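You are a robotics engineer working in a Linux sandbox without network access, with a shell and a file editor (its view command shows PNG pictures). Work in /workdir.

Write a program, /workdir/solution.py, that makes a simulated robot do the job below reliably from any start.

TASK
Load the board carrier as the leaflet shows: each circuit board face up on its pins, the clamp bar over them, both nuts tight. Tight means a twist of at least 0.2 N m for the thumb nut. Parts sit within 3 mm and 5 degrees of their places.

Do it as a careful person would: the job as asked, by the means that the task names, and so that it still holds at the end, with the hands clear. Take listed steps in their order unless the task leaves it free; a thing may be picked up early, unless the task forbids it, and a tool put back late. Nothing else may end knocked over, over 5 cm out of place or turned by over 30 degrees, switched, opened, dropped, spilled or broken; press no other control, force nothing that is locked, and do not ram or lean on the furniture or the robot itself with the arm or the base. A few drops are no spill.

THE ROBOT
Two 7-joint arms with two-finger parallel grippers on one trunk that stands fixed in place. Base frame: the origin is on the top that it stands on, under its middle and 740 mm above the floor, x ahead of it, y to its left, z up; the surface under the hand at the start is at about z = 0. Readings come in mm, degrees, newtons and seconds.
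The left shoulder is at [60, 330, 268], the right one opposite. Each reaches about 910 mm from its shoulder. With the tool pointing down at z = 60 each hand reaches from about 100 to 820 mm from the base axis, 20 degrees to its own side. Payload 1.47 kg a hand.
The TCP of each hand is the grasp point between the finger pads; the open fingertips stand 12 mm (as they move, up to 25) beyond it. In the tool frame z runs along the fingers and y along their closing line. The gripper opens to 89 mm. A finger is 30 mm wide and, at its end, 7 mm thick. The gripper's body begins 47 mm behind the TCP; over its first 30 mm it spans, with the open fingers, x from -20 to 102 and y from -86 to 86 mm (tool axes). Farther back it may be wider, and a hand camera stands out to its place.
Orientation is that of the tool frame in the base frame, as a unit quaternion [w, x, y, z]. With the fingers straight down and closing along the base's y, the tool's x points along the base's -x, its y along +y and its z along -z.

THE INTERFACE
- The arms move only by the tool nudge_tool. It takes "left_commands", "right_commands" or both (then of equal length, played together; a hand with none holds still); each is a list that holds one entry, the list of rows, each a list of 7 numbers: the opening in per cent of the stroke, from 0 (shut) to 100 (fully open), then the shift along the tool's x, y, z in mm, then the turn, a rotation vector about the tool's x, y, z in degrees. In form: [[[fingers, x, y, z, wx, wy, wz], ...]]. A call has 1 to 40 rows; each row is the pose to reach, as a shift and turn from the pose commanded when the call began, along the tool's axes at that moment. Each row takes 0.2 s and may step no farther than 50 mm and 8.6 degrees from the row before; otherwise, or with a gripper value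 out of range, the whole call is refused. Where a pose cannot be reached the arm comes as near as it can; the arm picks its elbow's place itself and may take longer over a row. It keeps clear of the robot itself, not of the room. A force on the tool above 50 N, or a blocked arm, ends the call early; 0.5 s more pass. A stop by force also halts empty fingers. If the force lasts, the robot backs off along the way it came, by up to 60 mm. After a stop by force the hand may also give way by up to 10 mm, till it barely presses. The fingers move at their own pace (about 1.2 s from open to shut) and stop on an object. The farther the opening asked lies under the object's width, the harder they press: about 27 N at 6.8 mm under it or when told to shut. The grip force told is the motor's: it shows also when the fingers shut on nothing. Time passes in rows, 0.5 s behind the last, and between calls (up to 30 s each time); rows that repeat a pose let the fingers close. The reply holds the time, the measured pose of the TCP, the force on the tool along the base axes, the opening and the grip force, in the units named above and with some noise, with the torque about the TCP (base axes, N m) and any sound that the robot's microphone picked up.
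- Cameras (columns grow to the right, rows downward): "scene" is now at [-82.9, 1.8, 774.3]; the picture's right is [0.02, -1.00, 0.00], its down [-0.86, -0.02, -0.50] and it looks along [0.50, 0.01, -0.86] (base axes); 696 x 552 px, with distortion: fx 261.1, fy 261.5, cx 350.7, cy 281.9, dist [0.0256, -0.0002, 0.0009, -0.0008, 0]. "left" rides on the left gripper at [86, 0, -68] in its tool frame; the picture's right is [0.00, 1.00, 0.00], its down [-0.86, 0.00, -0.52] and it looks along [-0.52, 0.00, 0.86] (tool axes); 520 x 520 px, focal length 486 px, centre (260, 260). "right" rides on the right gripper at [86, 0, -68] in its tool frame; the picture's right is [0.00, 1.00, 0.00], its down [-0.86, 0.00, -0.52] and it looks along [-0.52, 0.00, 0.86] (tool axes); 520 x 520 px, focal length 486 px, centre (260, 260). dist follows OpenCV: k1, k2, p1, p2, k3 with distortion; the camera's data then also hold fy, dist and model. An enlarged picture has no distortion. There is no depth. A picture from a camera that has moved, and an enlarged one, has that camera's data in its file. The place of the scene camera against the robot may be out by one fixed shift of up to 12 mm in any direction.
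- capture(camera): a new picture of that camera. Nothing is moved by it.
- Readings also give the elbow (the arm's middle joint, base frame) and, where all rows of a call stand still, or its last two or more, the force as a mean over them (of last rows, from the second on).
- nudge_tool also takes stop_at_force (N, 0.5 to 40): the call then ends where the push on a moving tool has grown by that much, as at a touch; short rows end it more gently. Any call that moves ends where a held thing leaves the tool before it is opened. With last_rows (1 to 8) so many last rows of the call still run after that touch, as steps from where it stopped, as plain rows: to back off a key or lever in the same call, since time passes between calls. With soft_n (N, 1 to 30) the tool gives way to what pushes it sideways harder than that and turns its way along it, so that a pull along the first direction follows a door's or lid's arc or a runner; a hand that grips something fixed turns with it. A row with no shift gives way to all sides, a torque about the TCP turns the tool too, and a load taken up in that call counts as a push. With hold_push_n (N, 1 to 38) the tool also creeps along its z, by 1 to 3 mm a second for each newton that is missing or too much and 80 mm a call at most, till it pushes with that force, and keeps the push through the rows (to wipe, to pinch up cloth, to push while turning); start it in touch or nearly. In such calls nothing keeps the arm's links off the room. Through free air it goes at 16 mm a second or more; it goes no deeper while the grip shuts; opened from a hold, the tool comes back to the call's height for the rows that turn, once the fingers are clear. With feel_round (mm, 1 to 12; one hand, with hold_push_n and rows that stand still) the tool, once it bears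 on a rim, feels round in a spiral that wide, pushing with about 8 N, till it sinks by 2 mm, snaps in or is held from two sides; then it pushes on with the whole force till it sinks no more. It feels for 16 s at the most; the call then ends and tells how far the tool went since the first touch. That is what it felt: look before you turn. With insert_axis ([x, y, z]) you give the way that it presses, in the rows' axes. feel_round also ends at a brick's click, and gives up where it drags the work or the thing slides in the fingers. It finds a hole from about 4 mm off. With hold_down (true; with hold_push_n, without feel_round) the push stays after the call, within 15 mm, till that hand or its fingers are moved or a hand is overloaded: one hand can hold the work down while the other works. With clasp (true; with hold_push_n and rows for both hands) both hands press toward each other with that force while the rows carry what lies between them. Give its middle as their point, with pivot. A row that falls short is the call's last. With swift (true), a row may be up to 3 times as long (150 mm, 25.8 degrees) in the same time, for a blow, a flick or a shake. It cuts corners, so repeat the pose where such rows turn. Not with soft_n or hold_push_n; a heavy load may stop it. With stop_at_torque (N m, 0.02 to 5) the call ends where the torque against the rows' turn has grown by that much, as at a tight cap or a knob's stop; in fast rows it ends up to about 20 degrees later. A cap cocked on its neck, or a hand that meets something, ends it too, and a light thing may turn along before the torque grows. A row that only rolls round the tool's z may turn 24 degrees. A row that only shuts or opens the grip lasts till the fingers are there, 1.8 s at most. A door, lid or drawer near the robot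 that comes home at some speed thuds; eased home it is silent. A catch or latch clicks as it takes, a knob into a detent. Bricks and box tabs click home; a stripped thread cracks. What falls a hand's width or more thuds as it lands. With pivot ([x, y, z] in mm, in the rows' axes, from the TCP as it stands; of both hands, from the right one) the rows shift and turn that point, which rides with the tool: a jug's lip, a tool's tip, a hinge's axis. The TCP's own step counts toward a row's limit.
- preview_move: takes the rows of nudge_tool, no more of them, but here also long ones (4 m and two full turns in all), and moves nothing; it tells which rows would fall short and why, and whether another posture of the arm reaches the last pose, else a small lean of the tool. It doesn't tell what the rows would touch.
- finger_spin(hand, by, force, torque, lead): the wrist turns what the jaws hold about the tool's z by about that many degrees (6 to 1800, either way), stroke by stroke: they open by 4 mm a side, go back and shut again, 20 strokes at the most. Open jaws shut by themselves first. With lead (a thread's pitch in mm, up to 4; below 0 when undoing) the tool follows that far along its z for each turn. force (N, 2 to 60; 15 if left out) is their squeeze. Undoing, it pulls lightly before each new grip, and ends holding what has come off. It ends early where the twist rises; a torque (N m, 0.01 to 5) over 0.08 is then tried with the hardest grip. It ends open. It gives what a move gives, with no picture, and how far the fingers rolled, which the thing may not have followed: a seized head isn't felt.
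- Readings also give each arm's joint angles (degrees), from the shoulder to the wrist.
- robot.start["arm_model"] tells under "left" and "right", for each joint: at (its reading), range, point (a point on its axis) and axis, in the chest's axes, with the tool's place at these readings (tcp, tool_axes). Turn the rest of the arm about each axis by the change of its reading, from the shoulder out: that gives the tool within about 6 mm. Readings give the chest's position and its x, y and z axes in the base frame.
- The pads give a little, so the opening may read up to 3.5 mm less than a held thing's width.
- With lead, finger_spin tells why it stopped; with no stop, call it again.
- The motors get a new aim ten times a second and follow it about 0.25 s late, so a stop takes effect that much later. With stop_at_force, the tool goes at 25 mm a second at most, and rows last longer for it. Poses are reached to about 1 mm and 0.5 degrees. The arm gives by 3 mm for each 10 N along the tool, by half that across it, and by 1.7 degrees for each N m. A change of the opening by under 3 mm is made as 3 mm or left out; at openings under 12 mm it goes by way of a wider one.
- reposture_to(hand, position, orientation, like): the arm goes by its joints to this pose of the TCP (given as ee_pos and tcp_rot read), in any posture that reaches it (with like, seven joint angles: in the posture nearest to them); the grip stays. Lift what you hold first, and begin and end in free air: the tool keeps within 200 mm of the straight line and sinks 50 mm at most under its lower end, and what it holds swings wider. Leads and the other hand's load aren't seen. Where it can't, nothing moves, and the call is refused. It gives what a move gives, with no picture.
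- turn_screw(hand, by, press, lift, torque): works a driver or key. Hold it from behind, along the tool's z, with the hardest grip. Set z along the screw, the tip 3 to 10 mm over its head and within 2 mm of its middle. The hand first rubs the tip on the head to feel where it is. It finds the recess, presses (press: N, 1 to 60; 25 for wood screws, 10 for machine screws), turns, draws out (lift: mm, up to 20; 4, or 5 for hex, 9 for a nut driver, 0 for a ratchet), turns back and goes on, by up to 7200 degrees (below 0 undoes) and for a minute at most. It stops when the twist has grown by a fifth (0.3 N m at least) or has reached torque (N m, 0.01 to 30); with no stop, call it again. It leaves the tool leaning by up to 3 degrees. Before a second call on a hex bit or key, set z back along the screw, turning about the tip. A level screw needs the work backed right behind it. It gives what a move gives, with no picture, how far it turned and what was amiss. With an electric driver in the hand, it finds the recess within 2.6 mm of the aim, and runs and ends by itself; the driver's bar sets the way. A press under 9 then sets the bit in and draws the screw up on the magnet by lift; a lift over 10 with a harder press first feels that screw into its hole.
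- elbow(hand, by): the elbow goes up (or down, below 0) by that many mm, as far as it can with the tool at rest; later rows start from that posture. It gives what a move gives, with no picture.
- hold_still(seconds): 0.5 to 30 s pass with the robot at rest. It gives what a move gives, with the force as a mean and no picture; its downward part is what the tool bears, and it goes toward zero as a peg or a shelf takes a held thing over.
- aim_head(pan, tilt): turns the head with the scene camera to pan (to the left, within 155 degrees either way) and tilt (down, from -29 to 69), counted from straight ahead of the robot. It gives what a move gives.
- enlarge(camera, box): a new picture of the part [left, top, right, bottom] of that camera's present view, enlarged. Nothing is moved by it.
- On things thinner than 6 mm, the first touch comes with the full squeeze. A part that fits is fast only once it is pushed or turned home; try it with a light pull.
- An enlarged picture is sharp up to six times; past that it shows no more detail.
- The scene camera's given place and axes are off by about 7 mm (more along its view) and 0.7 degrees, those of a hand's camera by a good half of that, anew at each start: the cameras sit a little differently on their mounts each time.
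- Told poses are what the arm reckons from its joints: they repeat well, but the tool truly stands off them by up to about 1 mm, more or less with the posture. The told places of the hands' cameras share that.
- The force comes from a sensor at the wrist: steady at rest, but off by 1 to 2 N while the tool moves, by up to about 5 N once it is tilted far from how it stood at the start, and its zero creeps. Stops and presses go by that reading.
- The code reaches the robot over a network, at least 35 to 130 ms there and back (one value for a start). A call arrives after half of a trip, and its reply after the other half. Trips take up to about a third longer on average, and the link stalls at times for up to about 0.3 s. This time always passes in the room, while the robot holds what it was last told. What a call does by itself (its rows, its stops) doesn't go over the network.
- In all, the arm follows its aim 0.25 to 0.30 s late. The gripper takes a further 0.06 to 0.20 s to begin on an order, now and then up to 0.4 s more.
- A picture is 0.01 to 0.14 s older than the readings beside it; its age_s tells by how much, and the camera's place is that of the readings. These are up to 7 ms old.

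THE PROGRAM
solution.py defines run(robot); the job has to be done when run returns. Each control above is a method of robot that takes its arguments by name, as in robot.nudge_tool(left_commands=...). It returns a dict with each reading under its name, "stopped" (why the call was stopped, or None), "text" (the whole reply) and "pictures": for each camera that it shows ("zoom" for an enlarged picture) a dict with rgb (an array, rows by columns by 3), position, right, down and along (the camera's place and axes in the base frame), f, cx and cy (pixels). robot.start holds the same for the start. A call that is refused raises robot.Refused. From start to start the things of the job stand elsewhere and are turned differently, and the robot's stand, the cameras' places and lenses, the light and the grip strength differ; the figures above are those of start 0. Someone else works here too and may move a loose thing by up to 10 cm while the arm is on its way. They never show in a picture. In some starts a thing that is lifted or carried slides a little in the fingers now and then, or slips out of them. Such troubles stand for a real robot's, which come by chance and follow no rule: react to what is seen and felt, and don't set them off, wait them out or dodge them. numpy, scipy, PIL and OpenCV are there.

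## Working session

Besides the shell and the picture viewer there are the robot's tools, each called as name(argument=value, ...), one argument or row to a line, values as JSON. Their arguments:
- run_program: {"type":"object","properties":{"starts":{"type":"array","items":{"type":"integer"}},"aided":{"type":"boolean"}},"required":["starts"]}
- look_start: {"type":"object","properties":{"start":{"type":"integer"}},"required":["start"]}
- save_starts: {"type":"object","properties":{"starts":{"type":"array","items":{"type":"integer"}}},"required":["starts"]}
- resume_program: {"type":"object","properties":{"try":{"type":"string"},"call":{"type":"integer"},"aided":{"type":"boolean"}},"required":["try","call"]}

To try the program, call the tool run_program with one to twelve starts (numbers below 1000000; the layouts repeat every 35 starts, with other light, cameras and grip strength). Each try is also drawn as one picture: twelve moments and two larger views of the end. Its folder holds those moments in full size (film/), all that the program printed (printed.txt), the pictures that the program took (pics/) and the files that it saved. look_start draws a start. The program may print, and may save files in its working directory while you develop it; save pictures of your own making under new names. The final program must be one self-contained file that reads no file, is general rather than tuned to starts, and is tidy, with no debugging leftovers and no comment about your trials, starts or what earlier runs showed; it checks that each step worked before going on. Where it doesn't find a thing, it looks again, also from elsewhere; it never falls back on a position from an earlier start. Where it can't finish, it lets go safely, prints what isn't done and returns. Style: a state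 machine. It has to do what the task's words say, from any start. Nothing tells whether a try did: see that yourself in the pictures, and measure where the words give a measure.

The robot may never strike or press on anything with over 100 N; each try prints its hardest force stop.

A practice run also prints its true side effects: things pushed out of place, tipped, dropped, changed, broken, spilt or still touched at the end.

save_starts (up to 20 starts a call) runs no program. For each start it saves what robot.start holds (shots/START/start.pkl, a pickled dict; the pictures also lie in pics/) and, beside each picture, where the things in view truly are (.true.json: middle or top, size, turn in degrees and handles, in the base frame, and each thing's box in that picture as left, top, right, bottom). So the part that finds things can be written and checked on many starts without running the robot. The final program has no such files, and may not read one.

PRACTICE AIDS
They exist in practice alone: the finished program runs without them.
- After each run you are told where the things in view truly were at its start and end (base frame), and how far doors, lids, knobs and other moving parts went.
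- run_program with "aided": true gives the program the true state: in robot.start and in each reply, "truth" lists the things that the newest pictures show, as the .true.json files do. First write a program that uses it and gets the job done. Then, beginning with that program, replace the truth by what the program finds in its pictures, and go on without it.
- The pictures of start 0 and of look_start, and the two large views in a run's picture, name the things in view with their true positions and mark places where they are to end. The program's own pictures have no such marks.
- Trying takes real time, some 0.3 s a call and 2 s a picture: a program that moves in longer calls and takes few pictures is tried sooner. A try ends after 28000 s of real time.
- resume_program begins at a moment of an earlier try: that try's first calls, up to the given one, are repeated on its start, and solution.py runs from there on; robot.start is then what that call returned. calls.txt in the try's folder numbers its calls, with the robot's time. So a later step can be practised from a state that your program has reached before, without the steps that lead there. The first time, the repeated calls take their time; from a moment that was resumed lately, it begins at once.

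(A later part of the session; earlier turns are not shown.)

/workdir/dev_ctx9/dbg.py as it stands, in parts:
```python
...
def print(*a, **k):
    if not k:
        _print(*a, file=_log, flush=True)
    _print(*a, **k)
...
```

```bash
cd /workdir; ls runs/042_start259 | grep -E "v05[0-2]|v063"; cat dev/vm.py; python dev/vm.py 2 042_start259:51 042_start259:63
```

```text
v050_left.pkl
v050_left_between.jpg
v051_left.pkl
v051_left_held.jpg
v052_left.pkl
v052_left_held.jpg
v063_left.pkl
v063_left_carrier.jpg
v063_left_held.jpg
"""montage of saved views: python dev/vm.py N RUN:NUM ..."""
import sys,glob,pickle,cv2,numpy as np
n=int(sys.argv[1]); ims=[]
for a in sys.argv[2:]:
    run,num=a.split(':'); f=glob.glob(f'/workdir/runs/{run}/v{int(num):03d}_*.pkl')[0]
    im=np.asarray(pickle.load(open(f,'rb'))['picture']['rgb'])[...,::-1].copy()
    s=min(780,1560//n); im=cv2.resize(im,(s,int(s*im.shape[0]/im.shape[1])),interpolation=cv2.INTER_AREA)
    ims.append(cv2.putText(im,a,(5,20),0,0.6,(255,255,255),2))
h=max(i.shape[0] for i in ims); ims=[np.pad(i,((0,h-i.shape[0]),(0,0),(0,0))) for i in ims]
while len(ims)%n: ims.append(ims[0]*0)
cv2.imwrite('/workdir/m0.png',np.vstack([np.hstack(ims[i:i+n]) for i in range(0,len(ims),n)]))
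```

```bash
cd /workdir; python -c "
import cv2,numpy as np
a=cv2.imread('runs/042_start259/v051_left_held.jpg'); b=cv2.imread('runs/042_start259/v063_left_held.jpg')
print(a.shape)
s=700
cv2.imwrite('m0.png',np.hstack([cv2.resize(a,(s,s)),cv2.resize(b,(s,s))]))"
```

```text
(780, 780, 3)
```

View /workdir/m0.png

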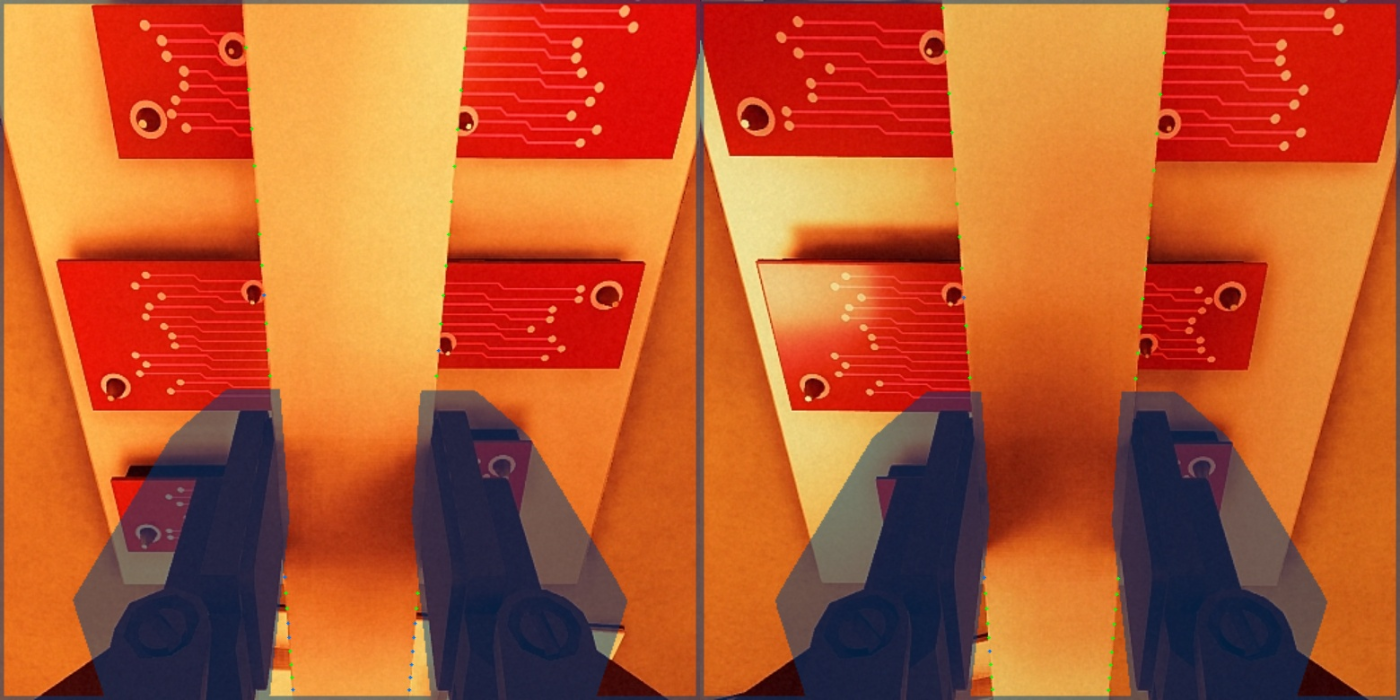

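```bash
cd /workdir; for r in 258 269 248; do echo == $r; grep -n -B9 -A14 "^verify:\|^grasp:\|^approach:" runs/042_start$r/log.txt | cut -c1-210; done | head -230
```

```text
== 258
419-   roll 6 [323.2 234.8  70. ] tilt 0.41 o 27.0 25.1 F [-0.6 -1.1  0.3] T [ 0.21 -0.04  0.06] q [ 88.  44. -31.  86.  26.  57.  56.] 
420-   roll 6 [323.  235.   69.8] tilt 0.49 o 27.0 25.0 F [-0.6 -0.7  0.1] T [ 0.25 -0.03  0.03] q [ 89.  45. -32.  86.  26.  58.  61.] 
421-   roll 6 [323.  235.   69.9] tilt 0.32 o 27.0 24.7 F [-0.3  2.7 -0.3] T [ 0.18 -0.09  0.1 ] q [ 90.  45. -33.  86.  27.  58.  67.] 
422-   grip 35.0 -> 35.0 0.1 F [-0.3  0.   0.4] 
423-   move [324.2 235.4 129.5] err [-0.43 -0.17  0.6  -0.16 -0.33  0.17] F [-0.4  0.4  0.3] T [-0.07 -0.05 -0.01] o 35.0  
424-STATE VERIFY first nut t=398 call 264
425-   fit carrier v063_right [326.54  89.45  11.44] yaw -88.89 tilt 0.12 score 0.95 seen 0.23
426-   fit placed v063_right [322.85 235.74  56.46] yaw -133.49 tilt 0.96 score 0.88 seen 1.00
427-   placed 3.5448436301086335 0.9589217891267846 3.424355441763929
428:verify: the first nut isn't in its seat
429-STATE RECOVER first nut t=398 call 265
430-STATE APPROACH first nut t=398 call 265
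431-   pick [(-1.2, 'left', (60, 0, 0), 0.2), (-0.9, 'left', (30, 0, 0), 0.2), (-0.6, 'left', (0, 0, 0), 0.2), (-0.6, 'left', (90, 0, 0), 0.2)]
432-   grip 35.0 -> 34.6 0.1 F [-0.2  0.6 -0.2] 
433-   go right [ 493. -254.  478.] q [ 70.   0. -60.  75.   0. 105.   0.] dq 5.5 err [ 0.83 -0.89 -0.04 -0.13  0.1  -0.09] 
434-   go left [323. 236. 131.] q [ 28. -31.  -9. 162.  -5.  49. 126.] dq 2.2 err [-0.39 -0.56  0.33 -0.01  0.21 -0.11] 
435-   move [323.3 236.3 130.8] err [-0.16 -0.61 -0.12  0.08  0.14 -0.11] F [ 0.   0.5 -0.2] T [-0.07  0.    0.  ] o 34.6  
436-   cands v064_left [('nut', 323, 233, 57, 1, 0.85, 0.85), ('nut', 323, 233, 56, 0, 0.85, 0.85), ('nut', 323, 233, 57, 1, 0.75, 0.75), ('nut_leaning', 323, 236, 69, 0, 0.78, 0.72)]
437-   fit nut v064_left [323.34 233.35  56.55] yaw -134.28 tilt 0.00 score 0.85 seen 1.00
438-STATE GRASP first nut t=407 call 270
439-   move [323.3 233.4  94. ] err [-0.54 -0.05  0.18  0.02 -0.16 -0.12] F [-0.2  0.6 -0.1] T [-0.08 -0.02  0.01] o 34.6  
440-   move [323.3 233.4  70. ] err [-0.24 -0.45 -0.02  0.11 -0.23 -0.12] F [-0.2  0.5 -0.1] T [-0.08 -0.03  0.  ] o 34.6  
441-   fit between v065_left [323.38 233.2   57.  ] yaw -137.04 tilt 0.00 score 0.77 seen 1.00
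442-   bite 11.582207376334445
--
477-STATE GRASP second nut t=460 call 298
478-   move [519.2 -14.6  55.5] err [-0.08 -0.1  -0.47  0.24 -0.08  0.16] F [ 0.1  0.5 -0.1] T [-0.06  0.02  0.  ] o 35.0  
479-   move [519.2 -14.6  31.5] err [ 0.32  0.    0.23  0.24 -0.08  0.16] F [0.  0.3 0.1] T [-0.04  0.01  0.  ] o 35.0  
480-   fit between v068_left [519.17 -15.3   17.75] yaw -0.01 tilt 0.02 score 0.82 seen 1.00
481-   bite 11.290337024623312
482-   grip 17.0 -> 27.0 24.9 F [0.  0.3 0.2] 
483-   move [519.2 -14.6  45.5] err [ 0.12  0.1   0.23  0.24 -0.08  0.16] F [ 0.1  0.4 -0.3] T [-0.06  0.01  0.  ] o 27.0  
484-   TEXT nudge_tool ['stopped in row 5 (left hand): the held thing left the tool; the commanded pose is now the measured one']
485-   move [519.2 -14.6  93.5] err [-0.08 -0.5   0.93  0.08 -0.24  0.16] F [ 0.1  0.4 -0.1] T [-0.04  0.01  0.  ] o 16.7 stopped in row 5 (left hand): the held thing left the tool; the comman 
486:grasp: the left hand fell short: stopped in row 5 (left hand): the held thing left the tool; the commanded pose is now the measured one
487-STATE RECOVER second nut t=470 call 304
488-   grip 35.0 -> 35.0 0.1 F [ 0.1  0.2 -0.1] 
489-   move [519.2 -14.6 110. ] err [-0.48  0.    0.5   0.08 -0.08  0.16] F [0.2 0.3 0.1] T [-0.03  0.02  0.  ] o 35.0  
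490-STATE SURVEY second nut t=472 call 306
491-   go left [493. 254. 478.] q [ 70.   0. -60.  75.   0. 105.   0.] dq 7.5 err [-0.41  0.42  0.23  0.01  0.11 -0.01] 
492-   fit carrier v071_scene [325.83  87.94  10.4 ] yaw -89.23 tilt 0.06 score 0.98 seen 1.00
493-STATE LOCATE second nut t=475 call 311
494-   found [('nut', 520, -15, 0, 1.0)]
495-STATE CHOOSE second nut t=475 call 311
496-STATE APPROACH second nut t=475 call 311
497-   pick [(0.5, 'left', (240, 0, 0), 0.2), (0.6, 'right', (330, 0, 0), 0.2), (0.6, 'right', (0, 0, 0), 0.2), (0.9, 'right', (300, 0, 0), 0.2)]
498-   grip 35.0 -> 35.0 0.1 F [ 0.1  0.2 -0.3] 
499-   go left [520. -15.  91.] q [ 47.  29. -12. 101.   7.  50.  92.] dq 0.7 err [-0.38  0.02  0.06 -0.06  0.1  -0.1 ] 
500-   move [519.7 -14.8  91.4] err [-0.18 -0.34  0.44 -0.06  0.1  -0.1 ] F [0.2 0.2 0.2] T [-0.02  0.02  0.01] o 35.0  
--
503-STATE GRASP second nut t=484 call 315
504-   move [518.8 -15.   55.5] err [-0.6   0.46  0.03 -0.06  0.1  -0.1 ] F [0.  0.4 0.2] T [-0.05 -0.01  0.  ] o 35.0  
505-   move [518.8 -15.   31.5] err [-0.   -0.04  0.33 -0.06  0.1  -0.1 ] F [0.  0.4 0.2] T [-0.05 -0.01  0.01] o 35.0  
506-   fit between v074_left [518.67 -14.89  18.24] yaw 0.00 tilt 0.01 score 0.73 seen 1.00
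507-   bite 11.196306157083047
508-   grip 17.0 -> 27.0 24.4 F [0.2 0.3 0.6] 
509-   move [518.8 -15.   45.5] err [-0.    0.06  0.13 -0.06  0.1  -0.1 ] F [-0.1  0.4 -0.3] T [-0.06 -0.02  0.  ] o 27.0  
510-   TEXT nudge_tool ['stopped in row 5 (left hand): the held thing left the tool; the commanded pose is now the measured one']
511-   move [518.8 -15.   93.5] err [ 0.1  -0.24  0.43 -0.06  0.1  -0.1 ] F [-0.1  0.2 -0.1] T [-0.03  0.    0.  ] o 16.7 stopped in row 5 (left hand): the held thing left the tool; the comman 
512:grasp: the left hand fell short: stopped in row 5 (left hand): the held thing left the tool; the commanded pose is now the measured one
513-STATE RECOVER second nut t=494 call 321
514-   grip 35.0 -> 35.0 0.1 F [-0.1  0.3 -0.1] 
515-   move [518.8 -15.  110. ] err [-0.2  -0.04  0.3  -0.06  0.1  -0.1 ] F [ 0.   0.3 -0.1] T [-0.05 -0.01  0.  ] o 35.0  
516-STATE SURVEY second nut t=496 call 323
517-   go left [493. 254. 478.] q [ 70.   0. -60.  75.   0. 105.   0.] dq 7.7 err [ 0.21 -0.09 -0.77  0.14  0.21 -0.24] 
518-   fit carrier v077_scene [325.79  87.93  10.49] yaw -89.24 tilt 0.07 score 0.98 seen 1.00
519-STATE LOCATE second nut t=499 call 328
520-   found [('nut', 519, -15, 0, 1.0)]
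521-STATE CHOOSE second nut t=499 call 328
522-STATE APPROACH second nut t=499 call 328
523-   pick [(0.5, 'right', (330, 0, 0), 0.2), (0.6, 'right', (0, 0, 0), 0.2), (0.9, 'right', (300, 0, 0), 0.2), (1.1, 'left', (120, 0, 0), 0.2)]
524-   grip 35.0 -> 35.0 0.1 F [-0.6  0.1  0.1] 
525-   go right [519. -15.  91.] q [  49.   27.  -16.  106.   10.   49. -122.] dq 2.9 err [ 0.57  0.08 -0.39  0.04  0.1   0.02] 
526-   move [518.8 -14.8  91.4] err [-0.05  0.15  0.49  0.04  0.1   0.13] F [-0.8 -0.4  0.7] T [ 0.04 -0.12 -0.01] o 35.0  
== 269
309-STATE LOCATE clamp bar t=311 call 190
310-   found [('bar', 451, 52, 85, 1.0), ('nut', 459, -156, 0, 1.0), ('nut', 551, 243, 0, 1.0)]
311-STATE CHOOSE clamp bar t=311 call 190
312-STATE APPROACH clamp bar t=311 call 190
313-   pick [(2.3, 'left', (0, 0, 0), 0.3), (3.0, 'left', (180, 0, 0), 0.3), (3.2, 'right', (0, 0, 0), 0.3), (3.7, 'right', (180, 0, 0), 0.3)]
314-   grip 37.0 -> 36.7 0.0 F [-0.1  0.3  0.1] 
315-   go left [442. -58.  87.] q [ 47.  24.  -2. 109.   1.  47. -50.] dq 0.4 err [-0.03 -0.11  0.32  0.1   0.08 -0.14] 
316-   move [442.2 -58.1  86.9] err [ 0.31 -0.08  0.18  0.18  0.16 -0.14] F [0.3 0.3 0.2] T [-0.04  0.03 -0.02] o 36.7  
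317-   cands v049_left [('bar', 449, 52, 12, 0, 0.37, 0.37), ('bar', 449, 52, 12, 0, 0.37, 0.37), ('bar', 449, 52, 12, 0, 0.37, 0.37), ('bar_askew', 451, 72, 13, 5, 0.4, 0.4)]
318:approach: the clamp bar isn't where it was
319-STATE RECOVER clamp bar t=317 call 194
320-   move [442.2 -58.1 110. ] err [ 0.31  0.02  0.5   0.18  0.16 -0.14] F [0.2 0.2 0.1] T [-0.04  0.03 -0.01] o 36.7  
321-STATE SURVEY clamp bar t=320 call 195
322-   go left [493. 254. 478.] q [ 70.   0. -60.  75.   0. 105.   0.] dq 7.8 err [-0.17  0.19 -0.13  0.01  0.11 -0.25] 
323-   fit carrier v052_scene [266.26 -16.41   9.84] yaw 90.03 tilt 0.06 score 1.00 seen 1.00
324-STATE LOCATE clamp bar t=322 call 200
325-   found [('bar', 458, 146, 85, 1.0), ('nut', 459, -156, 0, 1.0), ('nut', 551, 243, 0, 1.0)]
326-STATE CHOOSE clamp bar t=322 call 200
327-STATE APPROACH clamp bar t=322 call 200
328-   pick [(2.0, 'left', (0, 0, 0), 0.3), (2.4, 'left', (180, 0, 0), 0.3), (4.5, 'right', (0, 0, 0), 0.3), (20.4, 'right', (180, 0, 0), 0.3)]
329-   grip 37.0 -> 36.7 0.0 F [0.  0.6 0.5] 
330-   go left [449.  36.  87.] q [ 58.  16. -22. 123.   9.  42. -64.] dq 2.0 err [ 0.52  0.21  0.48  0.09 -0.09  0.01] 
331-   move [449.2  36.5  87. ] err [ 0.05 -0.3  -0.08  0.18  0.15  0.01] F [0.2 0.4 0.4] T [-0.07  0.02 -0.02] o 36.7  
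332-   cands v054_left [('bar', 456, 147, 12, 0, 1.0, 1.0)]
--
483-   roll 6 [264.6 129.4  69.9] tilt 0.51 o 24.8 17.0 F [-0.4 -0.1  0.6] T [-0.12  0.08  0.06] q [ 61. -19. -18. 165. -11.  33. -48.] 
484-   roll 6 [264.5 129.4  69.8] tilt 0.47 o 25.2 17.4 F [-0.5  1.9  1.4] T [-0.2  -0.06  0.1 ] q [ 62. -19. -19. 165. -12.  33. -53.] 
485-   wound 501.6843160922769 True
486-   grip 35.0 -> 34.4 0.0 F [-0.2  1.   0.5] 
487-   move [264.  129.  129.9] err [ 0.09  1.25 -0.2  -0.32 -0.19 -0.2 ] F [-0.2  1.1 -0.2] T [-0.17 -0.03 -0.03] o 34.4  
488-STATE VERIFY second nut t=521 call 310
489-   fit carrier v066_left [265.26 -16.67  11.1 ] yaw 90.21 tilt 0.25 score 0.99 seen 0.25
490-   fit placed v066_left [264.79 129.38  56.94] yaw 139.04 tilt 1.20 score 0.77 seen 1.00
491-   placed 4.2429328284214245 1.1994575378217398 4.242000563032846
492:verify: the second nut isn't in its seat
493-STATE RECOVER second nut t=521 call 311
494-STATE APPROACH second nut t=521 call 311
495-   pick [(-1.3, 'left', (120, 0, 0), 0.2), (-1.0, 'left', (150, 0, 0), 0.2), (-1.0, 'left', (90, 0, 0), 0.2), (-0.7, 'left', (60, 0, 0), 0.2)]
496-   grip 35.0 -> 34.4 0.0 F [ 0.   0.9 -0.2] 
497-   go left [263. 130. 130.] q [ 32. -31.  14. 162.   9.  47. 112.] dq 1.6 err [-0.14 -0.22  0.11  0.02  0.07  0.02] 
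498-   move [262.8 129.6 129.5] err [-0.25 -0.08 -0.01  0.02  0.07  0.02] F [0.2 0.7 0.1] T [-0.09  0.03 -0.03] o 34.4  
499-   cands v067_left [('nut', 265, 129, 57, 1, 0.78, 0.78), ('nut', 265, 129, 57, 0, 0.78, 0.78), ('nut', 265, 129, 57, 1, 0.73, 0.73), ('nut_leaning', 267, 133, 71, 0, 0.77, 0.76)]
500-   fit nut v067_left [264.83 129.03  56.75] yaw 135.36 tilt 0.00 score 0.78 seen 1.00
501-STATE GRASP second nut t=528 call 315
502-   move [264.8 129.   94.2] err [ 0.37 -0.33  0.18 -0.11 -0.23  0.02] F [-0.2  1.   0.4] T [-0.15 -0.03 -0.02] o 34.4  
503-   move [264.8 129.   70.2] err [-0.13  0.27 -0.02 -0.11 -0.23  0.02] F [0.1 1.1 0.2] T [-0.16  0.01 -0.02] o 34.4  
504-   fit between v068_left [264.98 129.03  56.82] yaw 133.75 tilt 0.01 score 0.80 seen 1.00
505-   bite 11.575231979392859
506-   grip 17.0 -> 25.2 18.7 F [0.4 0.8 0.1] 
== 248
196-   pick [(12.4, 'left', (90, 0, 0), 0.4)]
197-   grip 43.0 -> 42.9 0.2 F [-0.3  0.2  0.5] 
198-   go left [ 236. -201.  275.] q [ 59.  19.  19.  86. -11.  78.  58.] dq 3.1 err [-0.59  0.04  0.12  0.2   0.06 -0.  ] 
199-   go left [ 180. -365.   94.] q [ 68.  63.  29.  47. -26.  75.  74.] dq 2.5 err [-0.36  0.46 -0.14  0.22 -0.06  0.24] 
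200-   move [ 180.2 -364.6   93.8] err [-0.37 -0.45  0.54  0.12  0.07  0.24] F [-0.1  0.   0.1] T [ 0.   -0.02  0.  ] o 42.9  
201-   cands v033_left [('narrow', 181, -364, 17, 0, 1.0, 1.0)]
202-   fit narrow v033_left [ 180.68 -364.44   16.6 ] yaw 74.51 tilt 0.00 score 1.00 seen 1.00
203-STATE GRASP narrow board on pad 6 t=195 call 129
204-   move [ 180.7 -364.4   57.7] err [-0.58  0.14 28.5   0.13  0.1   0.25] F [-0.3  0.   0.3] T [ 0.   -0.05 -0.01] o 42.9  ["left hand out of reach, approached as far as the arm can: row 1 (row 1: the arm wo
205:grasp: the left hand fell short: None
206-STATE RECOVER narrow board on pad 6 t=196 call 130
207-   move [ 180.1 -364.3  110. ] err [-0.7  0.1 -0.1 -0.   0.  -0. ] F [-0.2  0.1  0.2] T [-0.01 -0.04 -0.01] o 42.9  
208-STATE APPROACH narrow board on pad 6 t=197 call 131
209-   pick [(10.3, 'left', (90, 0, 8), 1.2)]
210-   grip 43.0 -> 42.9 0.1 F [-0.2  0.   0.2] 
211-   go left [ 188. -367.   94.] q [ 69.  63.  26.  45. -23.  76.  72.] dq 0.3 err [-0.11 -0.04 -0.6   0.01  0.11 -0.09] 
212-   move [ 188.4 -366.6   93.7] err [-0.19 -0.03  0.2  -0.1   0.12 -0.09] F [-0.5  0.1  0.5] T [-0.02 -0.07 -0.01] o 42.9  
213-   cands v034_left [('narrow', 181, -364, 17, 0, 1.0, 1.0)]
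214-   fit narrow v034_left [ 180.53 -364.39   16.6 ] yaw 74.49 tilt 0.00 score 1.00 seen 1.00
215-STATE GRASP narrow board on pad 6 t=200 call 135
216-   move [ 188.2 -366.5   57.7] err [-0.54  0.03 -0.3   0.02  0.11 -0.11] F [-0.4  0.2  0.3] T [-0.04 -0.05 -0.01] o 42.9  
217-   move [ 188.2 -366.5   33.7] err [ 0.26 -0.47  0.   -0.1   0.13 -0.11] F [-0.3  0.   0.4] T [-0.01 -0.05  0.01] o 42.9  
218-   fit between v035_left [ 180.54 -364.21   16.71] yaw 74.48 tilt 0.07 score 0.97 seen 1.00
219-   bite 7.534388406327643
--
350-   fit placed v053_right [273.71 -31.34  34.18] yaw 82.88 tilt 0.04 score 0.96 seen 0.56
351-   placed 0.6214245736118913 0.03847227536574047 -0.19849245746636512
352-STATE CHOOSE clamp bar t=306 call 211
353-STATE APPROACH first nut t=306 call 211
354-   pick [(-0.3, 'right', (330, 0, 0), 0.2), (-0.2, 'left', (270, 0, 0), 0.2), (-0.1, 'right', (0, 0, 0), 0.2), (-0.0, 'left', (240, 0, 0), 0.2)]
355-   grip 35.0 -> 34.3 0.1 F [0.1 0.  0.2] 
356-   go right [514.  79.  91.] q [  42.   35.   -0.   90.    0.   54. -108.] dq 2.4 err [ 0.28 -0.42  0.39  0.36  0.02 -0.08] 
357-   move [514.5  79.4  91.5] err [-0.26 -0.23  0.11  0.25  0.05  0.03] F [ 0.2 -0.1  0.4] T [0.02 0.04 0.01] o 34.3  
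358-   cands v054_right [('nut_leaning', 539, 76, 60, 0, 0.5, 0.03)]
359:approach: the first nut isn't where it was
360-STATE RECOVER first nut t=316 call 215
361-   move [514.5  79.4 110. ] err [-0.26  0.17  0.1   0.25  0.05 -0.08] F [0.  0.  0.3] T [0. 0. 0.] o 34.3  
362-STATE SURVEY first nut t=318 call 216
363-   go right [ 492. -254.  477.] q [ 70.   0. -60.  75.   0. 105.   0.] dq 12.4 err [-0.44 -0.16 -0.21  0.    0.01  0.14] 
364-   fit carrier v057_scene [274.33 -31.1    9.63] yaw -97.19 tilt 0.10 score 1.00 seen 1.00
365-STATE LOCATE first nut t=321 call 221
366-   found [('nut', 527, -344, 0, 1.0), ('nut', 456, 54, 0, 0.97)]
367-STATE CHOOSE first nut t=321 call 221
368-STATE APPROACH first nut t=321 call 221
369-   pick [(-0.6, 'left', (270, 0, 0), 0.2), (-0.5, 'right', (330, 0, 0), 0.2), (-0.5, 'left', (240, 0, 0), 0.2), (-0.3, 'right', (300, 0, 0), 0.2)]
370-   grip 35.0 -> 34.8 0.1 F [-0.4 -0.1  0.2] 
371-   go left [456.  54.  91.] q [ 46.  14. -11. 124.   4.  42. 122.] dq 0.1 err [-0.01  0.05 -0.33  0.08  0.08 -0.08] 
372-   move [455.6  53.7  91.5] err [-0.05  0.09  0.23  0.08  0.08  0.  ] F [-0.4 -0.2  0.3] T [ 0.04 -0.04  0.01] o 34.8  
373-   cands v059_left [('nut', 455, 54, 18, 0, 0.88, 0.88), ('nut', 455, 54, 18, 0, 0.88, 0.88), ('nut', 455, 54, 18, 0, 0.88, 0.88), ('nut', 455, 54, 18, 0, 0.88, 0.88)]
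```

```bash
cd /workdir; sed -n 345,560p runs/042_start269/log.txt | cut -c1-150 | grep -v "^   go\|cands\|pick" | sed 's/ q \[.*//' 
```

```text
STATE INSERT clamp bar t=340 call 212
   fit held v056_left [266.11  13.45  94.73] yaw 89.77 tilt 0.10 score 0.90 seen 0.16
   slid [ 0.   -0.03  0.13 -0.    0.1  -0.17]
   fit carrier v056_left [265.51 -16.57  10.87] yaw 90.04 tilt 0.02 score 0.87 seen 0.27
   move [265.5 -16.4  72.6] err [ 0.1  -0.05 -0.44 -0.08 -0.14 -0.21] F [ 0.2  0.6 -1.2] T [-0.09  0.03 -0.01] o 28.1  
   move [265.5 -16.4  47.7] err [ 0.5  -0.05  7.26 -0.17  0.1  -0.13] F [-0.1  0.9  0.3] T [-0.16  0.02 -0.05] o 28.1 stopped in row 15 (left hand): t
   height 4.760826627241926
   fit held v057_left [265.87 -16.65  39.83] yaw 90.20 tilt 0.52 score 1.00 seen 0.15
   slid [-0.    0.1   0.6  -0.   -0.59  0.03]
   move [265.6 -16.3  57. ] err [ 0.3   0.29 -0.4  -0.08  0.08 -0.24] F [ 0.2  0.  -1.4] T [-0.01  0.02 -0.01] o 28.1  
   move [265.6 -16.3  47.1] err [ 0.3  -0.21  7.76 -0.08 -0.41 -0.16] F [0.  0.2 0.5] T [ 0.01  0.03 -0.04] o 28.1 stopped in row 4 (left hand): the f
   height 5.261279703952745
   move [264.9 -16.3  56.9] err [ 0.1   0.29 -0.6  -0.    0.16  0.  ] F [ 0.7  0.7 -1.4] T [-0.09  0.   -0.1 ] o 28.1  
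   move [264.9 -16.3  47.1] err [ 0.6   0.19  7.66 -0.08 -0.25 -0.16] F [0.  0.1 0.3] T [ 0.15 -0.04 -0.03] o 28.1 stopped in row 4 (left hand): the f
   height 5.1618336800430455
   move [266.3 -16.3  56.8] err [-0.1   0.29 -0.5  -0.16  0.16 -0.16] F [-0.1  0.2 -1.1] T [-0.01  0.03 -0.06] o 28.1  
   move [266.3 -16.3  47.1] err [-0.1  -0.21  7.96 -0.   -0.17 -0.16] F [-0.3  1.   1.2] T [-0.01  0.01 -0.02] o 28.1 stopped in row 4 (left hand): th
   height 5.46201546658083
   move [265.6 -15.6  57.1] err [ 0.3  -0.21 -0.2  -0.    0.16 -0.24] F [ 0.3  0.3 -1. ] T [-0.04  0.04 -0.01] o 28.1  
   move [265.6 -15.6  47.1] err [ 0.5  -0.41  6.06 -0.16  0.32 -0.16] F [0.1 1.4 0.5] T [-0.19  0.04 -0.04] o 28.1 stopped in row 6 (left hand): the f
   height 3.5648991692148613
   move [265.6 -17.   55.2] err [ 0.4   0.99 -1.2  -0.16  0.16 -0.16] F [ 0.3  3.  -1.9] T [-0.11  0.05 -0.01] o 28.1  
   move [265.6 -17.   47.1] err [ 0.5   0.99  6.56 -0.16 -0.   -0.24] F [-0.2  3.7 -0.6] T [-0.05  0.03 -0.01] o 28.1 stopped in row 3 (left hand): th
   height 4.063060916934184
   move [265.6 -16.3  55.7] err [ 0.3   0.09 -0.5  -0.09  0.08  0.14] F [ 0.3  3.1 -2.3] T [-0.1   0.02 -0.04] o 28.1  
   move [265.6 -16.3  47.1] err [ 0.4  -0.01  7.56 -0.   -0.17  0.06] F [ 0.   1.3 -1.6] T [-0.04  0.   -0.02] o 28.1 stopped in row 3 (left hand): th
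   height 5.062014384822518
   move [265.6 -16.3  56.7] err [ 0.2  -0.11 -0.7  -0.08 -0.25  0.02] F [-0.2  2.7 -1.3] T [0.04 0.01 0.01] o 28.1  
   move [265.6 -16.3  47.1] err [ 0.5  -0.01  7.66 -0.   -0.33  0.02] F [-0.1  1.   0.3] T [0.09 0.01 0.03] o 28.1 stopped in row 4 (left hand): the f
   height 5.161400386785232
   move [265.6 -14.7  56.8] err [ 0.1  -0.61  0.1  -0.17 -0.17  0.24] F [ 0.5  0.4 -1.1] T [-0.05  0.06 -0.01] o 28.1  
   move [265.6 -14.7  47.1] err [ 0.5  -1.01  5.16 -0.   -0.49  0.16] F [-0.2 -0.2  1.3] T [0.22 0.   0.02] o 28.1 stopped in row 6 (left hand): the f
   height 2.660907770270967
   grip 37.0 -> 37.6 0.1 F [0.  0.3 0.6] 
   move [265.7 -14.1 112.3] err [ 0.12 -0.41 -0.1  -0.   -0.    0.16] F [0.  0.4 0.4] T [-0.07  0.   -0.02] o 37.6  
STATE VERIFY clamp bar t=369 call 234
   fit carrier v058_left [265.63 -16.26  10.99] yaw 90.04 tilt 0.09 score 0.83 seen 0.37
   fit placed v058_left [266.15 -16.76  36.53] yaw 89.92 tilt 0.83 score 1.00 seen 0.44
   placed 2.0758031641653414 0.8412369423129388 1.9466789041154726
STATE CHOOSE clamp bar t=369 call 235
STATE APPROACH first nut t=369 call 235
   grip 35.0 -> 34.4 0.0 F [0.1 0.4 0.5] 
   move [ 458.7 -155.7   91.5] err [0.31 0.15 0.32 0.1  0.06 0.24] F [0.4 0.5 0.4] T [-0.08  0.05 -0.01] o 34.4  
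   fit nut v059_left [ 458.15 -155.16   18.  ] yaw -0.01 tilt 0.00 score 0.78 seen 1.00
STATE GRASP first nut t=381 call 239
   move [ 458.1 -155.2   55.5] err [ 0.65 -0.14  0.13  0.1   0.06  0.25] F [0.3 0.4 0.2] T [-0.07  0.04 -0.01] o 34.4  
   move [ 458.1 -155.2   31.5] err [-0.35 -0.54  0.33  0.1   0.06  0.25] F [0.1 0.3 0.4] T [-0.05  0.   -0.01] o 34.4  
   fit between v060_left [ 458.19 -155.13   18.65] yaw 0.00 tilt 0.01 score 0.72 seen 0.97
   bite 11.185352055317997
   grip 17.0 -> 25.2 18.8 F [0.1 0.3 0.6] 
   move [ 458.1 -155.2   45.5] err [-0.05 -0.04 -0.17  0.1   0.06 -0.  ] F [0.5 0.3 0. ] T [-0.05  0.06 -0.02] o 25.2  
   move [ 458.1 -155.2   93.5] err [-0.15  0.06 -0.17  0.1   0.06 -0.  ] F [ 0.2  0.3 -0.2] T [-0.05  0.04 -0.02] o 25.2  
STATE CARRY first nut t=391 call 245
   move [ 250.4 -188.9  126.4] err [ 1.31 -0.13 -0.05 -0.    0.   -0.22] F [0.4 0.6 0.2] T [-0.09  0.05 -0.03] o 25.2  
STATE INSERT first nut t=395 call 247
   fit held v061_left [ 252.12 -188.41  113.01] yaw 0.26 tilt 0.42 score 0.84 seen 0.70
   slid [ 0.12  0.02  0.51  0.27 -0.33 -0.  ]
   fit carrier v061_left [266.25 -16.48  11.13] yaw 90.05 tilt 0.17 score 0.98 seen 0.19
   move [ 266.  -163.    76.4] err [ 0.87  0.11 -0.03 -0.23  0.08 -0.21] F [0.4 0.6 0.3] T [-0.08  0.06  0.  ] o 25.2  
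   move [ 266.  -163.    63.5] err [ 0.87 -0.19  8.67 -0.02 -0.06 -0.11] F [0.  0.6 0.1] T [-0.11  0.03 -0.03] o 24.8 stopped in row 4 (left hand): th
   height 6.172127827995425
   move [ 266.  -163.    71.4] err [ 0.87 -0.19  0.8  -0.02 -0.06 -0.21] F [2.2 0.3 0. ] T [-0.08  0.03 -0.04] o 24.8  
STATE WIND first nut t=400 call 251
   roll 275 [ 267.8 -162.9   71.3] tilt 0.16 o 24.8 18.7 F [ 3.6  0.3 -1.4] T [-0.01 -0.14  0.  ]
   roll 25 [ 267.5 -163.2   71.2] tilt 0.23 o 24.8 18.9 F [ 3.7  0.5 -1. ] T [-0.05 -0.13  0.  ]
   grip 35.0 -> 35.3 0.2 F [0.  0.6 0.6] 
   roll -305 [ 265.6 -162.7   70.9] tilt 0.46 o 35.3 0.0 F [-0.3  0.5  0.3] T [-0.08 -0.05 -0.01]
   grip 17.0 -> 26.5 19.3 F [ 1.4 -0.2  0.6] 
   roll 280 [ 267.5 -162.9   70.4] tilt 0.11 o 25.9 23.2 F [3.4 0.  0.4] T [-0.01 -0.22  0.01]
   roll 25 [ 267.3 -163.1   70.4] tilt 0.16 o 25.9 23.2 F [3.1 1.1 0.1] T [-0.13  0.02  0.01]
   grip 35.0 -> 35.3 0.0 F [0.2 0.5 0.2] 
   roll -305 [ 266.3 -162.9   70.5] tilt 0.46 o 35.3 0.1 F [-0.2  0.6  0.1] T [-0.09 -0.04 -0.02]
   grip 17.0 -> 26.8 21.3 F [ 1.5 -0.4  0.4] 
   roll 280 [ 267.8 -162.6   69.9] tilt 0.36 o 26.8 21.0 F [3.1 0.4 0.4] T [-0.02 -0.21  0.01]
   roll 25 [ 267.5 -162.9   69.9] tilt 0.34 o 26.8 21.0 F [2.8 1.  0.6] T [-0.08 -0.02 -0.01]
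   grip 35.0 -> 34.7 0.0 F [0.  0.6 0.2] 
   roll -305 [ 266.3 -163.2   69.1] tilt 0.46 o 34.7 0.0 F [0.2 0.6 0.3] T [-0.09  0.02 -0.02]
   grip 17.0 -> 26.8 21.9 F [1.1 0.2 0.2] 
   roll 280 [ 267.5 -162.8   68.5] tilt 0.23 o 26.8 21.8 F [3.3 0.3 0.4] T [-0.1  -0.06  0.  ]
   roll 25 [ 267.3 -163.    68.4] tilt 0.34 o 26.8 21.6 F [2.7 1.  0.4] T [-0.06  0.01  0.  ]
   grip 35.0 -> 34.7 0.1 F [-0.1  0.5  0.6] 
   roll -305 [ 265.8 -162.7   68.2] tilt 0.69 o 34.7 0.1 F [ 0.1  0.7 -0.2] T [-0.1   0.01 -0.01]
   grip 17.0 -> 25.9 18.8 F [ 2.2 -0.8  0.2] 
   roll 280 [ 267.2 -162.7   67.6] tilt 0.11 o 24.8 18.3 F [3.8 1.  0.2] T [-0.06 -0.19 -0.03]
   roll 25 [ 267.  -163.    67.5] tilt 0.26 o 24.8 17.8 F [3.  0.6 0.1] T [-0.06 -0.16  0.  ]
   grip 35.0 -> 35.3 0.1 F [0.3 1.  0.3] 
   roll -305 [ 266.1 -163.5   67.7] tilt 0.57 o 35.3 0.1 F [0.  0.8 0.1] T [-0.12  0.01 -0.02]
   grip 17.0 -> 26.5 18.9 F [1.1 0.4 0.4] 
   roll 100 [ 265.6 -161.5   67.1] tilt 0.16 o 25.9 23.5 F [-0.2  3.4  1.5] T [ 0.01 -0.06  0.02]
   grip 35.0 -> 35.3 0.0 F [0.3 0.7 0.6] 
   move [ 266.4 -162.8  126.9] err [-0.5  -0.15  0.4  -0.03 -0.26  0.18] F [0.2 0.7 0.1] T [-0.12  0.02 -0.02] o 35.3  
STATE VERIFY first nut t=470 call 279
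   fit carrier v062_left [265.89 -16.17  10.99] yaw 90.16 tilt 0.08 score 0.68 seen 0.29
   fit placed v062_left [ 266.58 -162.37   53.82] yaw -95.12 tilt 0.46 score 0.87 seen 1.00
   placed 1.2732324120456462 0.45573110371032743 1.2284119319783784
STATE CHOOSE first nut t=470 call 280
STATE APPROACH second nut t=470 call 280
   grip 35.0 -> 35.3 0.0 F [0.  0.8 0.2] 
   move [550.8 243.4  91.6] err [-0.37 -0.15 -0.09  0.06  0.1  -0.01] F [0. 1. 0.] T [-0.15  0.   -0.01] o 35.3  
   fit nut v063_left [549.28 243.27  18.  ] yaw -0.00 tilt 0.00 score 0.87 seen 1.00
STATE GRASP second nut t=478 call 284
   move [549.3 243.3  55.5] err [-0.58 -0.07 -0.47  0.06  0.1   0.  ] F [0.  0.7 0.3] T [-0.11  0.   -0.02] o 35.3  
   move [549.3 243.3  31.5] err [-0.28 -0.17  0.13  0.06  0.1   0.  ] F [0.2 0.8 0. ] T [-0.12  0.03 -0.01] o 35.3  
   fit between v064_left [549.16 243.43  18.21] yaw 0.00 tilt 0.01 score 0.70 seen 1.00
   bite 11.396639082734065
   grip 17.0 -> 26.5 19.7 F [0.  1.  0.5] 
   move [549.3 243.3  45.5] err [-0.48 -0.37 -0.37  0.06  0.1   0.  ] F [ 0.1  0.6 -0.4] T [-0.08  0.   -0.02] o 26.5  
   move [549.3 243.3  93.5] err [-0.38  0.13  0.53  0.06  0.1   0.  ] F [ 0.1  0.7 -0.2] T [-0.1   0.02 -0.01] o 26.5  
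STATE CARRY second nut t=488 call 290
   move [265.6  99.7 126.1] err [-0.13 -0.13  0.56 -0.06  0.07 -0.17] F [0.2 1.  0.1] T [-0.14  0.02  0.  ] o 26.5  
STATE INSERT second nut t=491 call 292
   fit held v065_left [265.67  99.78 112.96] yaw -29.65 tilt 0.89 score 0.80 seen 0.72
   slid [ 0.07  0.22 -0.14 -0.27  0.89  0.02]
   fit carrier v065_left [265.88 -16.94  10.78] yaw 90.25 tilt 0.01 score 0.94 seen 0.42
   move [264.9 128.9  76.5] err [-0.48  0.46 -0.11  0.03  0.11 -0.1 ] F [ 0.2  0.8 -0.1] T [-0.11  0.02 -0.02] o 26.5  
   move [264.9 128.9  63.6] err [-0.38  0.36  8.49  0.2   0.11  0.06] F [-0.2  0.8  0. ] T [-0.14  0.07 -0.01] o 26.5 stopped in row 4 (left hand): th
   height 5.9858399917770555
   move [264.9 128.9  71.3] err [-0.38  0.36  0.8   0.2   0.11 -0.1 ] F [-0.3  0.7 -0.5] T [-0.13  0.06 -0.01] o 26.5  
STATE WIND second nut t=495 call 296
   roll 280 [263.8 129.7  70.9] tilt 0.70 o 25.2 21.4 F [-2.3  4.2  2.2] T [-0.18  0.01  0.  ]
   roll 25 [263.9 130.   70.8] tilt 0.57 o 25.2 21.6 F [-2.2  4.1  2.2] T [-0.07  0.21  0.01]
   grip 35.0 -> 35.3 0.0 F [ 0.3  0.3 -0.1] 
   roll -305 [264.8 129.1  70.3] tilt 0.90 o 35.3 0.1 F [0.  0.7 0. ] T [-0.1   0.   -0.02]
   grip 17.0 -> 26.5 19.6 F [-0.5  0.7  0.2] 
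   TEXT nudge_tool ['stopped in row 8 (left hand): the torque grew by the amount asked; the commanded pose is now the measured one']
   roll 161 [264.5 129.5  69.9] tilt 0.51 o 24.8 17.4 F [0.8 0.9 0. ] T [-0.07  0.11 -0.04]
   roll 6 [264.5 129.5  69.9] tilt 0.51 o 24.8 16.7 F [0.  1.  0.1] T [-0.16  0.03  0.05]
   roll 6 [264.5 129.5  69.9] tilt 0.51 o 24.8 16.5 F [0.6 0.2 0.1] T [-0.09  0.01  0.03]
   roll 6 [264.5 129.5  69.9] tilt 0.51 o 24.8 16.7 F [0.3 0.5 0.2] T [-0.16  0.06  0.03]
   roll 6 [264.6 129.4  69.9] tilt 0.36 o 24.8 16.1 F [0.4 0.9 0. ] T [-0.11  0.02  0.07]
   roll 6 [264.6 129.4  69.9] tilt 0.51 o 24.8 17.0 F [-0.4 -0.1  0.6] T [-0.12  0.08  0.06]
   roll 6 [264.5 129.4  69.8] tilt 0.47 o 25.2 17.4 F [-0.5  1.9  1.4] T [-0.2  -0.06  0.1 ]
   wound 501.6843160922769 True
   grip 35.0 -> 34.4 0.0 F [-0.2  1.   0.5] 
   move [264.  129.  129.9] err [ 0.09  1.25 -0.2  -0.32 -0.19 -0.2 ] F [-0.2  1.1 -0.2] T [-0.17 -0.03 -0.03] o 34.4  
STATE VERIFY second nut t=521 call 310
   fit carrier v066_left [265.26 -16.67  11.1 ] yaw 90.21 tilt 0.25 score 0.99 seen 0.25
   fit placed v066_left [264.79 129.38  56.94] yaw 139.04 tilt 1.20 score 0.77 seen 1.00
   placed 4.2429328284214245 1.1994575378217398 4.242000563032846
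verify: the second nut isn't in its seat
STATE RECOVER second nut t=521 call 311
STATE APPROACH second nut t=521 call 311
   grip 35.0 -> 34.4 0.0 F [ 0.   0.9 -0.2] 
   move [262.8 129.6 129.5] err [-0.25 -0.08 -0.01  0.02  0.07  0.02] F [0.2 0.7 0.1] T [-0.09  0.03 -0.03] o 34.4  
   fit nut v067_left [264.83 129.03  56.75] yaw 135.36 tilt 0.00 score 0.78 seen 1.00
STATE GRASP second nut t=528 call 315
   move [264.8 129.   94.2] err [ 0.37 -0.33  0.18 -0.11 -0.23  0.02] F [-0.2  1.   0.4] T [-0.15 -0.03 -0.02] o 34.4  
   move [264.8 129.   70.2] err [-0.13  0.27 -0.02 -0.11 -0.23  0.02] F [0.1 1.1 0.2] T [-0.16  0.01 -0.02] o 34.4  
   fit between v068_left [264.98 129.03  56.82] yaw 133.75 tilt 0.01 score 0.80 seen 1.00
   bite 11.575231979392859
   grip 17.0 -> 25.2 18.7 F [0.4 0.8 0.1] 
STATE WIND second nut t=536 call 319
   TEXT nudge_tool ['stopped in row 2 (left hand): the torque grew by the amount asked; the commanded pose is now the measured one']
   roll 2 [264.6 129.3  70.3] tilt 0.26 o 25.2 19.0 F [0.5 1.  0.4] T [-0.13  0.05 -0.03]
   roll 6 [264.6 129.3  70.2] tilt 0.16 o 25.2 18.9 F [0.  0.7 0.4] T [-0.11  0.03 -0.02]
   roll 6 [264.6 129.3  70.2] tilt 0.16 o 25.2 19.1 F [0.  1.1 0.5] T [-0.15  0.02 -0.01]
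   roll 6 [264.5 129.3  70.2] tilt 0.26 o 25.2 18.4 F [0.1 0.8 0.2] T [-0.1   0.01  0.  ]
   roll 6 [264.5 129.3  70.2] tilt 0.26 o 25.2 18.6 F [ 0.1  1.  -0.1] T [-0.14  0.03 -0.01]
   roll 6 [264.4 129.4  70.2] tilt 0.26 o 25.2 18.8 F [-0.1  0.8  0. ] T [-0.11 -0.02 -0.01]
   roll 235 [265.1 129.7  69.5] tilt 0.26 o 24.8 18.0 F [3.  2.2 0.2] T [-0.07 -0.02 -0.01]
   roll 15 [265.1 129.6  69.4] tilt 0.16 o 24.8 18.8 F [0.  1.5 0. ] T [-0.17  0.04 -0.03]
   grip 35.0 -> 35.3 0.0 F [-0.1  1.   0. ] 
   roll -300 [264.8 129.7  69.7] tilt 0.11 o 35.3 0.0 F [0.3 0.9 0. ] T [-0.13  0.03 -0.02]
   grip 17.0 -> 26.8 20.4 F [ 0.3  0.9 -0.1] 
   roll 280 [264.8 129.7  69. ] tilt 0.11 o 26.8 20.5 F [0.4 0.6 0.1] T [-0.08  0.06 -0.05]
   roll 20 [264.8 129.6  69. ] tilt 0.11 o 26.8 20.5 F [-0.1  1.4  0.3] T [-0.17  0.02 -0.04]
   grip 35.0 -> 34.7 0.0 F [0.2 1.1 0.4] 
   roll -300 [264.9 128.6  68.6] tilt 0.11 o 34.7 0.1 F [ 0.1  1.1 -0.3] T [-0.16  0.01 -0.03]
   grip 17.0 -> 26.8 21.7 F [0.4 1.  0.2] 
   roll 280 [265.4 129.6  67.9] tilt 0.16 o 26.5 21.0 F [2.8 1.9 0.2] T [-0.1  -0.05 -0.01]
   roll 20 [265.3 129.4  67.9] tilt 0.23 o 26.5 21.0 F [3.3 1.8 0.1] T [-0.09  0.    0.01]
   grip 35.0 -> 34.7 0.1 F [0.2 1.2 0.1] 
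   roll -300 [264.8 129.   67.7] tilt 0.36 o 34.7 0.0 F [0.2 1.  0.3] T [-0.14  0.04 -0.02]
   grip 17.0 -> 25.2 17.8 F [0.2 1.2 0.2] 
   roll 280 [265.6 129.6  66.9] tilt 0.16 o 25.2 18.5 F [2.8 1.8 0.4] T [-0.18  0.04 -0.04]
   roll 20 [265.5 129.3  66.9] tilt 0.36 o 25.2 18.8 F [2.7 1.6 0.1] T [-0.22  0.01 -0.02]
   grip 35.0 -> 35.3 0.1 F [0.1 1.2 0.4] 
   roll -305 [264.8 129.6  66.6] tilt 0.26 o 35.3 0.1 F [0.3 1.  0.3] T [-0.13  0.05 -0.01]
   grip 17.0 -> 26.5 19.5 F [0.8 1.2 0.7] 
   roll 285 [265.1 129.6  65.9] tilt 0.26 o 26.5 19.6 F [0.1 0.6 0.2] T [-0.12  0.   -0.05]
   roll 20 [265.1 129.5  65.9] tilt 0.26 o 26.5 19.6 F [-0.2  0.9  0.6] T [-0.15  0.   -0.05]
   grip 35.0 -> 35.6 0.1 F [-0.1  0.8  0.4] 
   roll -305 [265.  129.1  66.4] tilt 0.36 o 35.6 0.1 F [0.2 0.8 0.3] T [-0.12  0.02 -0.02]
   grip 17.0 -> 26.8 22.9 F [-0.4  0.8  0.6] 
   TEXT nudge_tool ['stopped in row 6 (left hand): the torque grew by the amount asked; the commanded pose is now the measured one']
   roll 106 [265.1 129.5  66. ] tilt 0.26 o 25.9 20.4 F [0.8 0.3 0.3] T [-0.01 -0.01 -0.07]
   roll 6 [263.9 129.9  66.3] tilt 0.26 o 25.2 18.8 F [-0.7  1.3  0.7] T [-0.08 -0.02  0.01]
   roll 6 [263.9 130.   66.2] tilt 0.16 o 25.2 19.1 F [0.1 0.2 0.3] T [-0.01  0.02  0.05]
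   roll 6 [263.9 130.1  66.2] tilt 0.23 o 25.2 18.9 F [0.1 0.7 0.3] T [-0.02 -0.03  0.06]
   roll 6 [264.  130.1  66.2] tilt 0.26 o 24.8 18.5 F [0.  0.3 0.5] T [-0.1   0.05  0.13]
   wound 1616.5888935559892 True
   grip 35.0 -> 35.3 0.1 F [0.1 0.6 0.3] 
   move [264.8 129.  125.7] err [-0.73  0.57  0.47  0.05 -0.25 -0.06] F [0.1 0.8 0.2] T [-0.11  0.02 -0.02] o 35.3  
STATE VERIFY second nut t=614 call 357
   fit carrier v069_left [264.48 -16.42  10.2 ] yaw 90.08 tilt 0.10 score 0.94 seen 0.21
   fit placed v069_left [264.74 129.51  52.38] yaw 29.04 tilt 0.16 score 0.77 seen 1.00
   placed 0.7396867793577901 0.15933254310371678 0.5780418397460778
STATE CHOOSE second nut t=614 call 358
STATE APPROACH first nut t=614 call 358
   grip 35.0 -> 35.3 0.0 F [-0.1  0.9  0.3] 
   move [ 264.7 -162.4  125.3] err [-0.27  0.42  0.33  0.05 -0.1   0.07] F [0.2 1.2 0.2] T [-0.15  0.04 -0.03] o 35.3  
   fit nut v070_left [ 266.19 -163.37   52.6 ] yaw 90.08 tilt 0.00 score 0.77 seen 1.00
```

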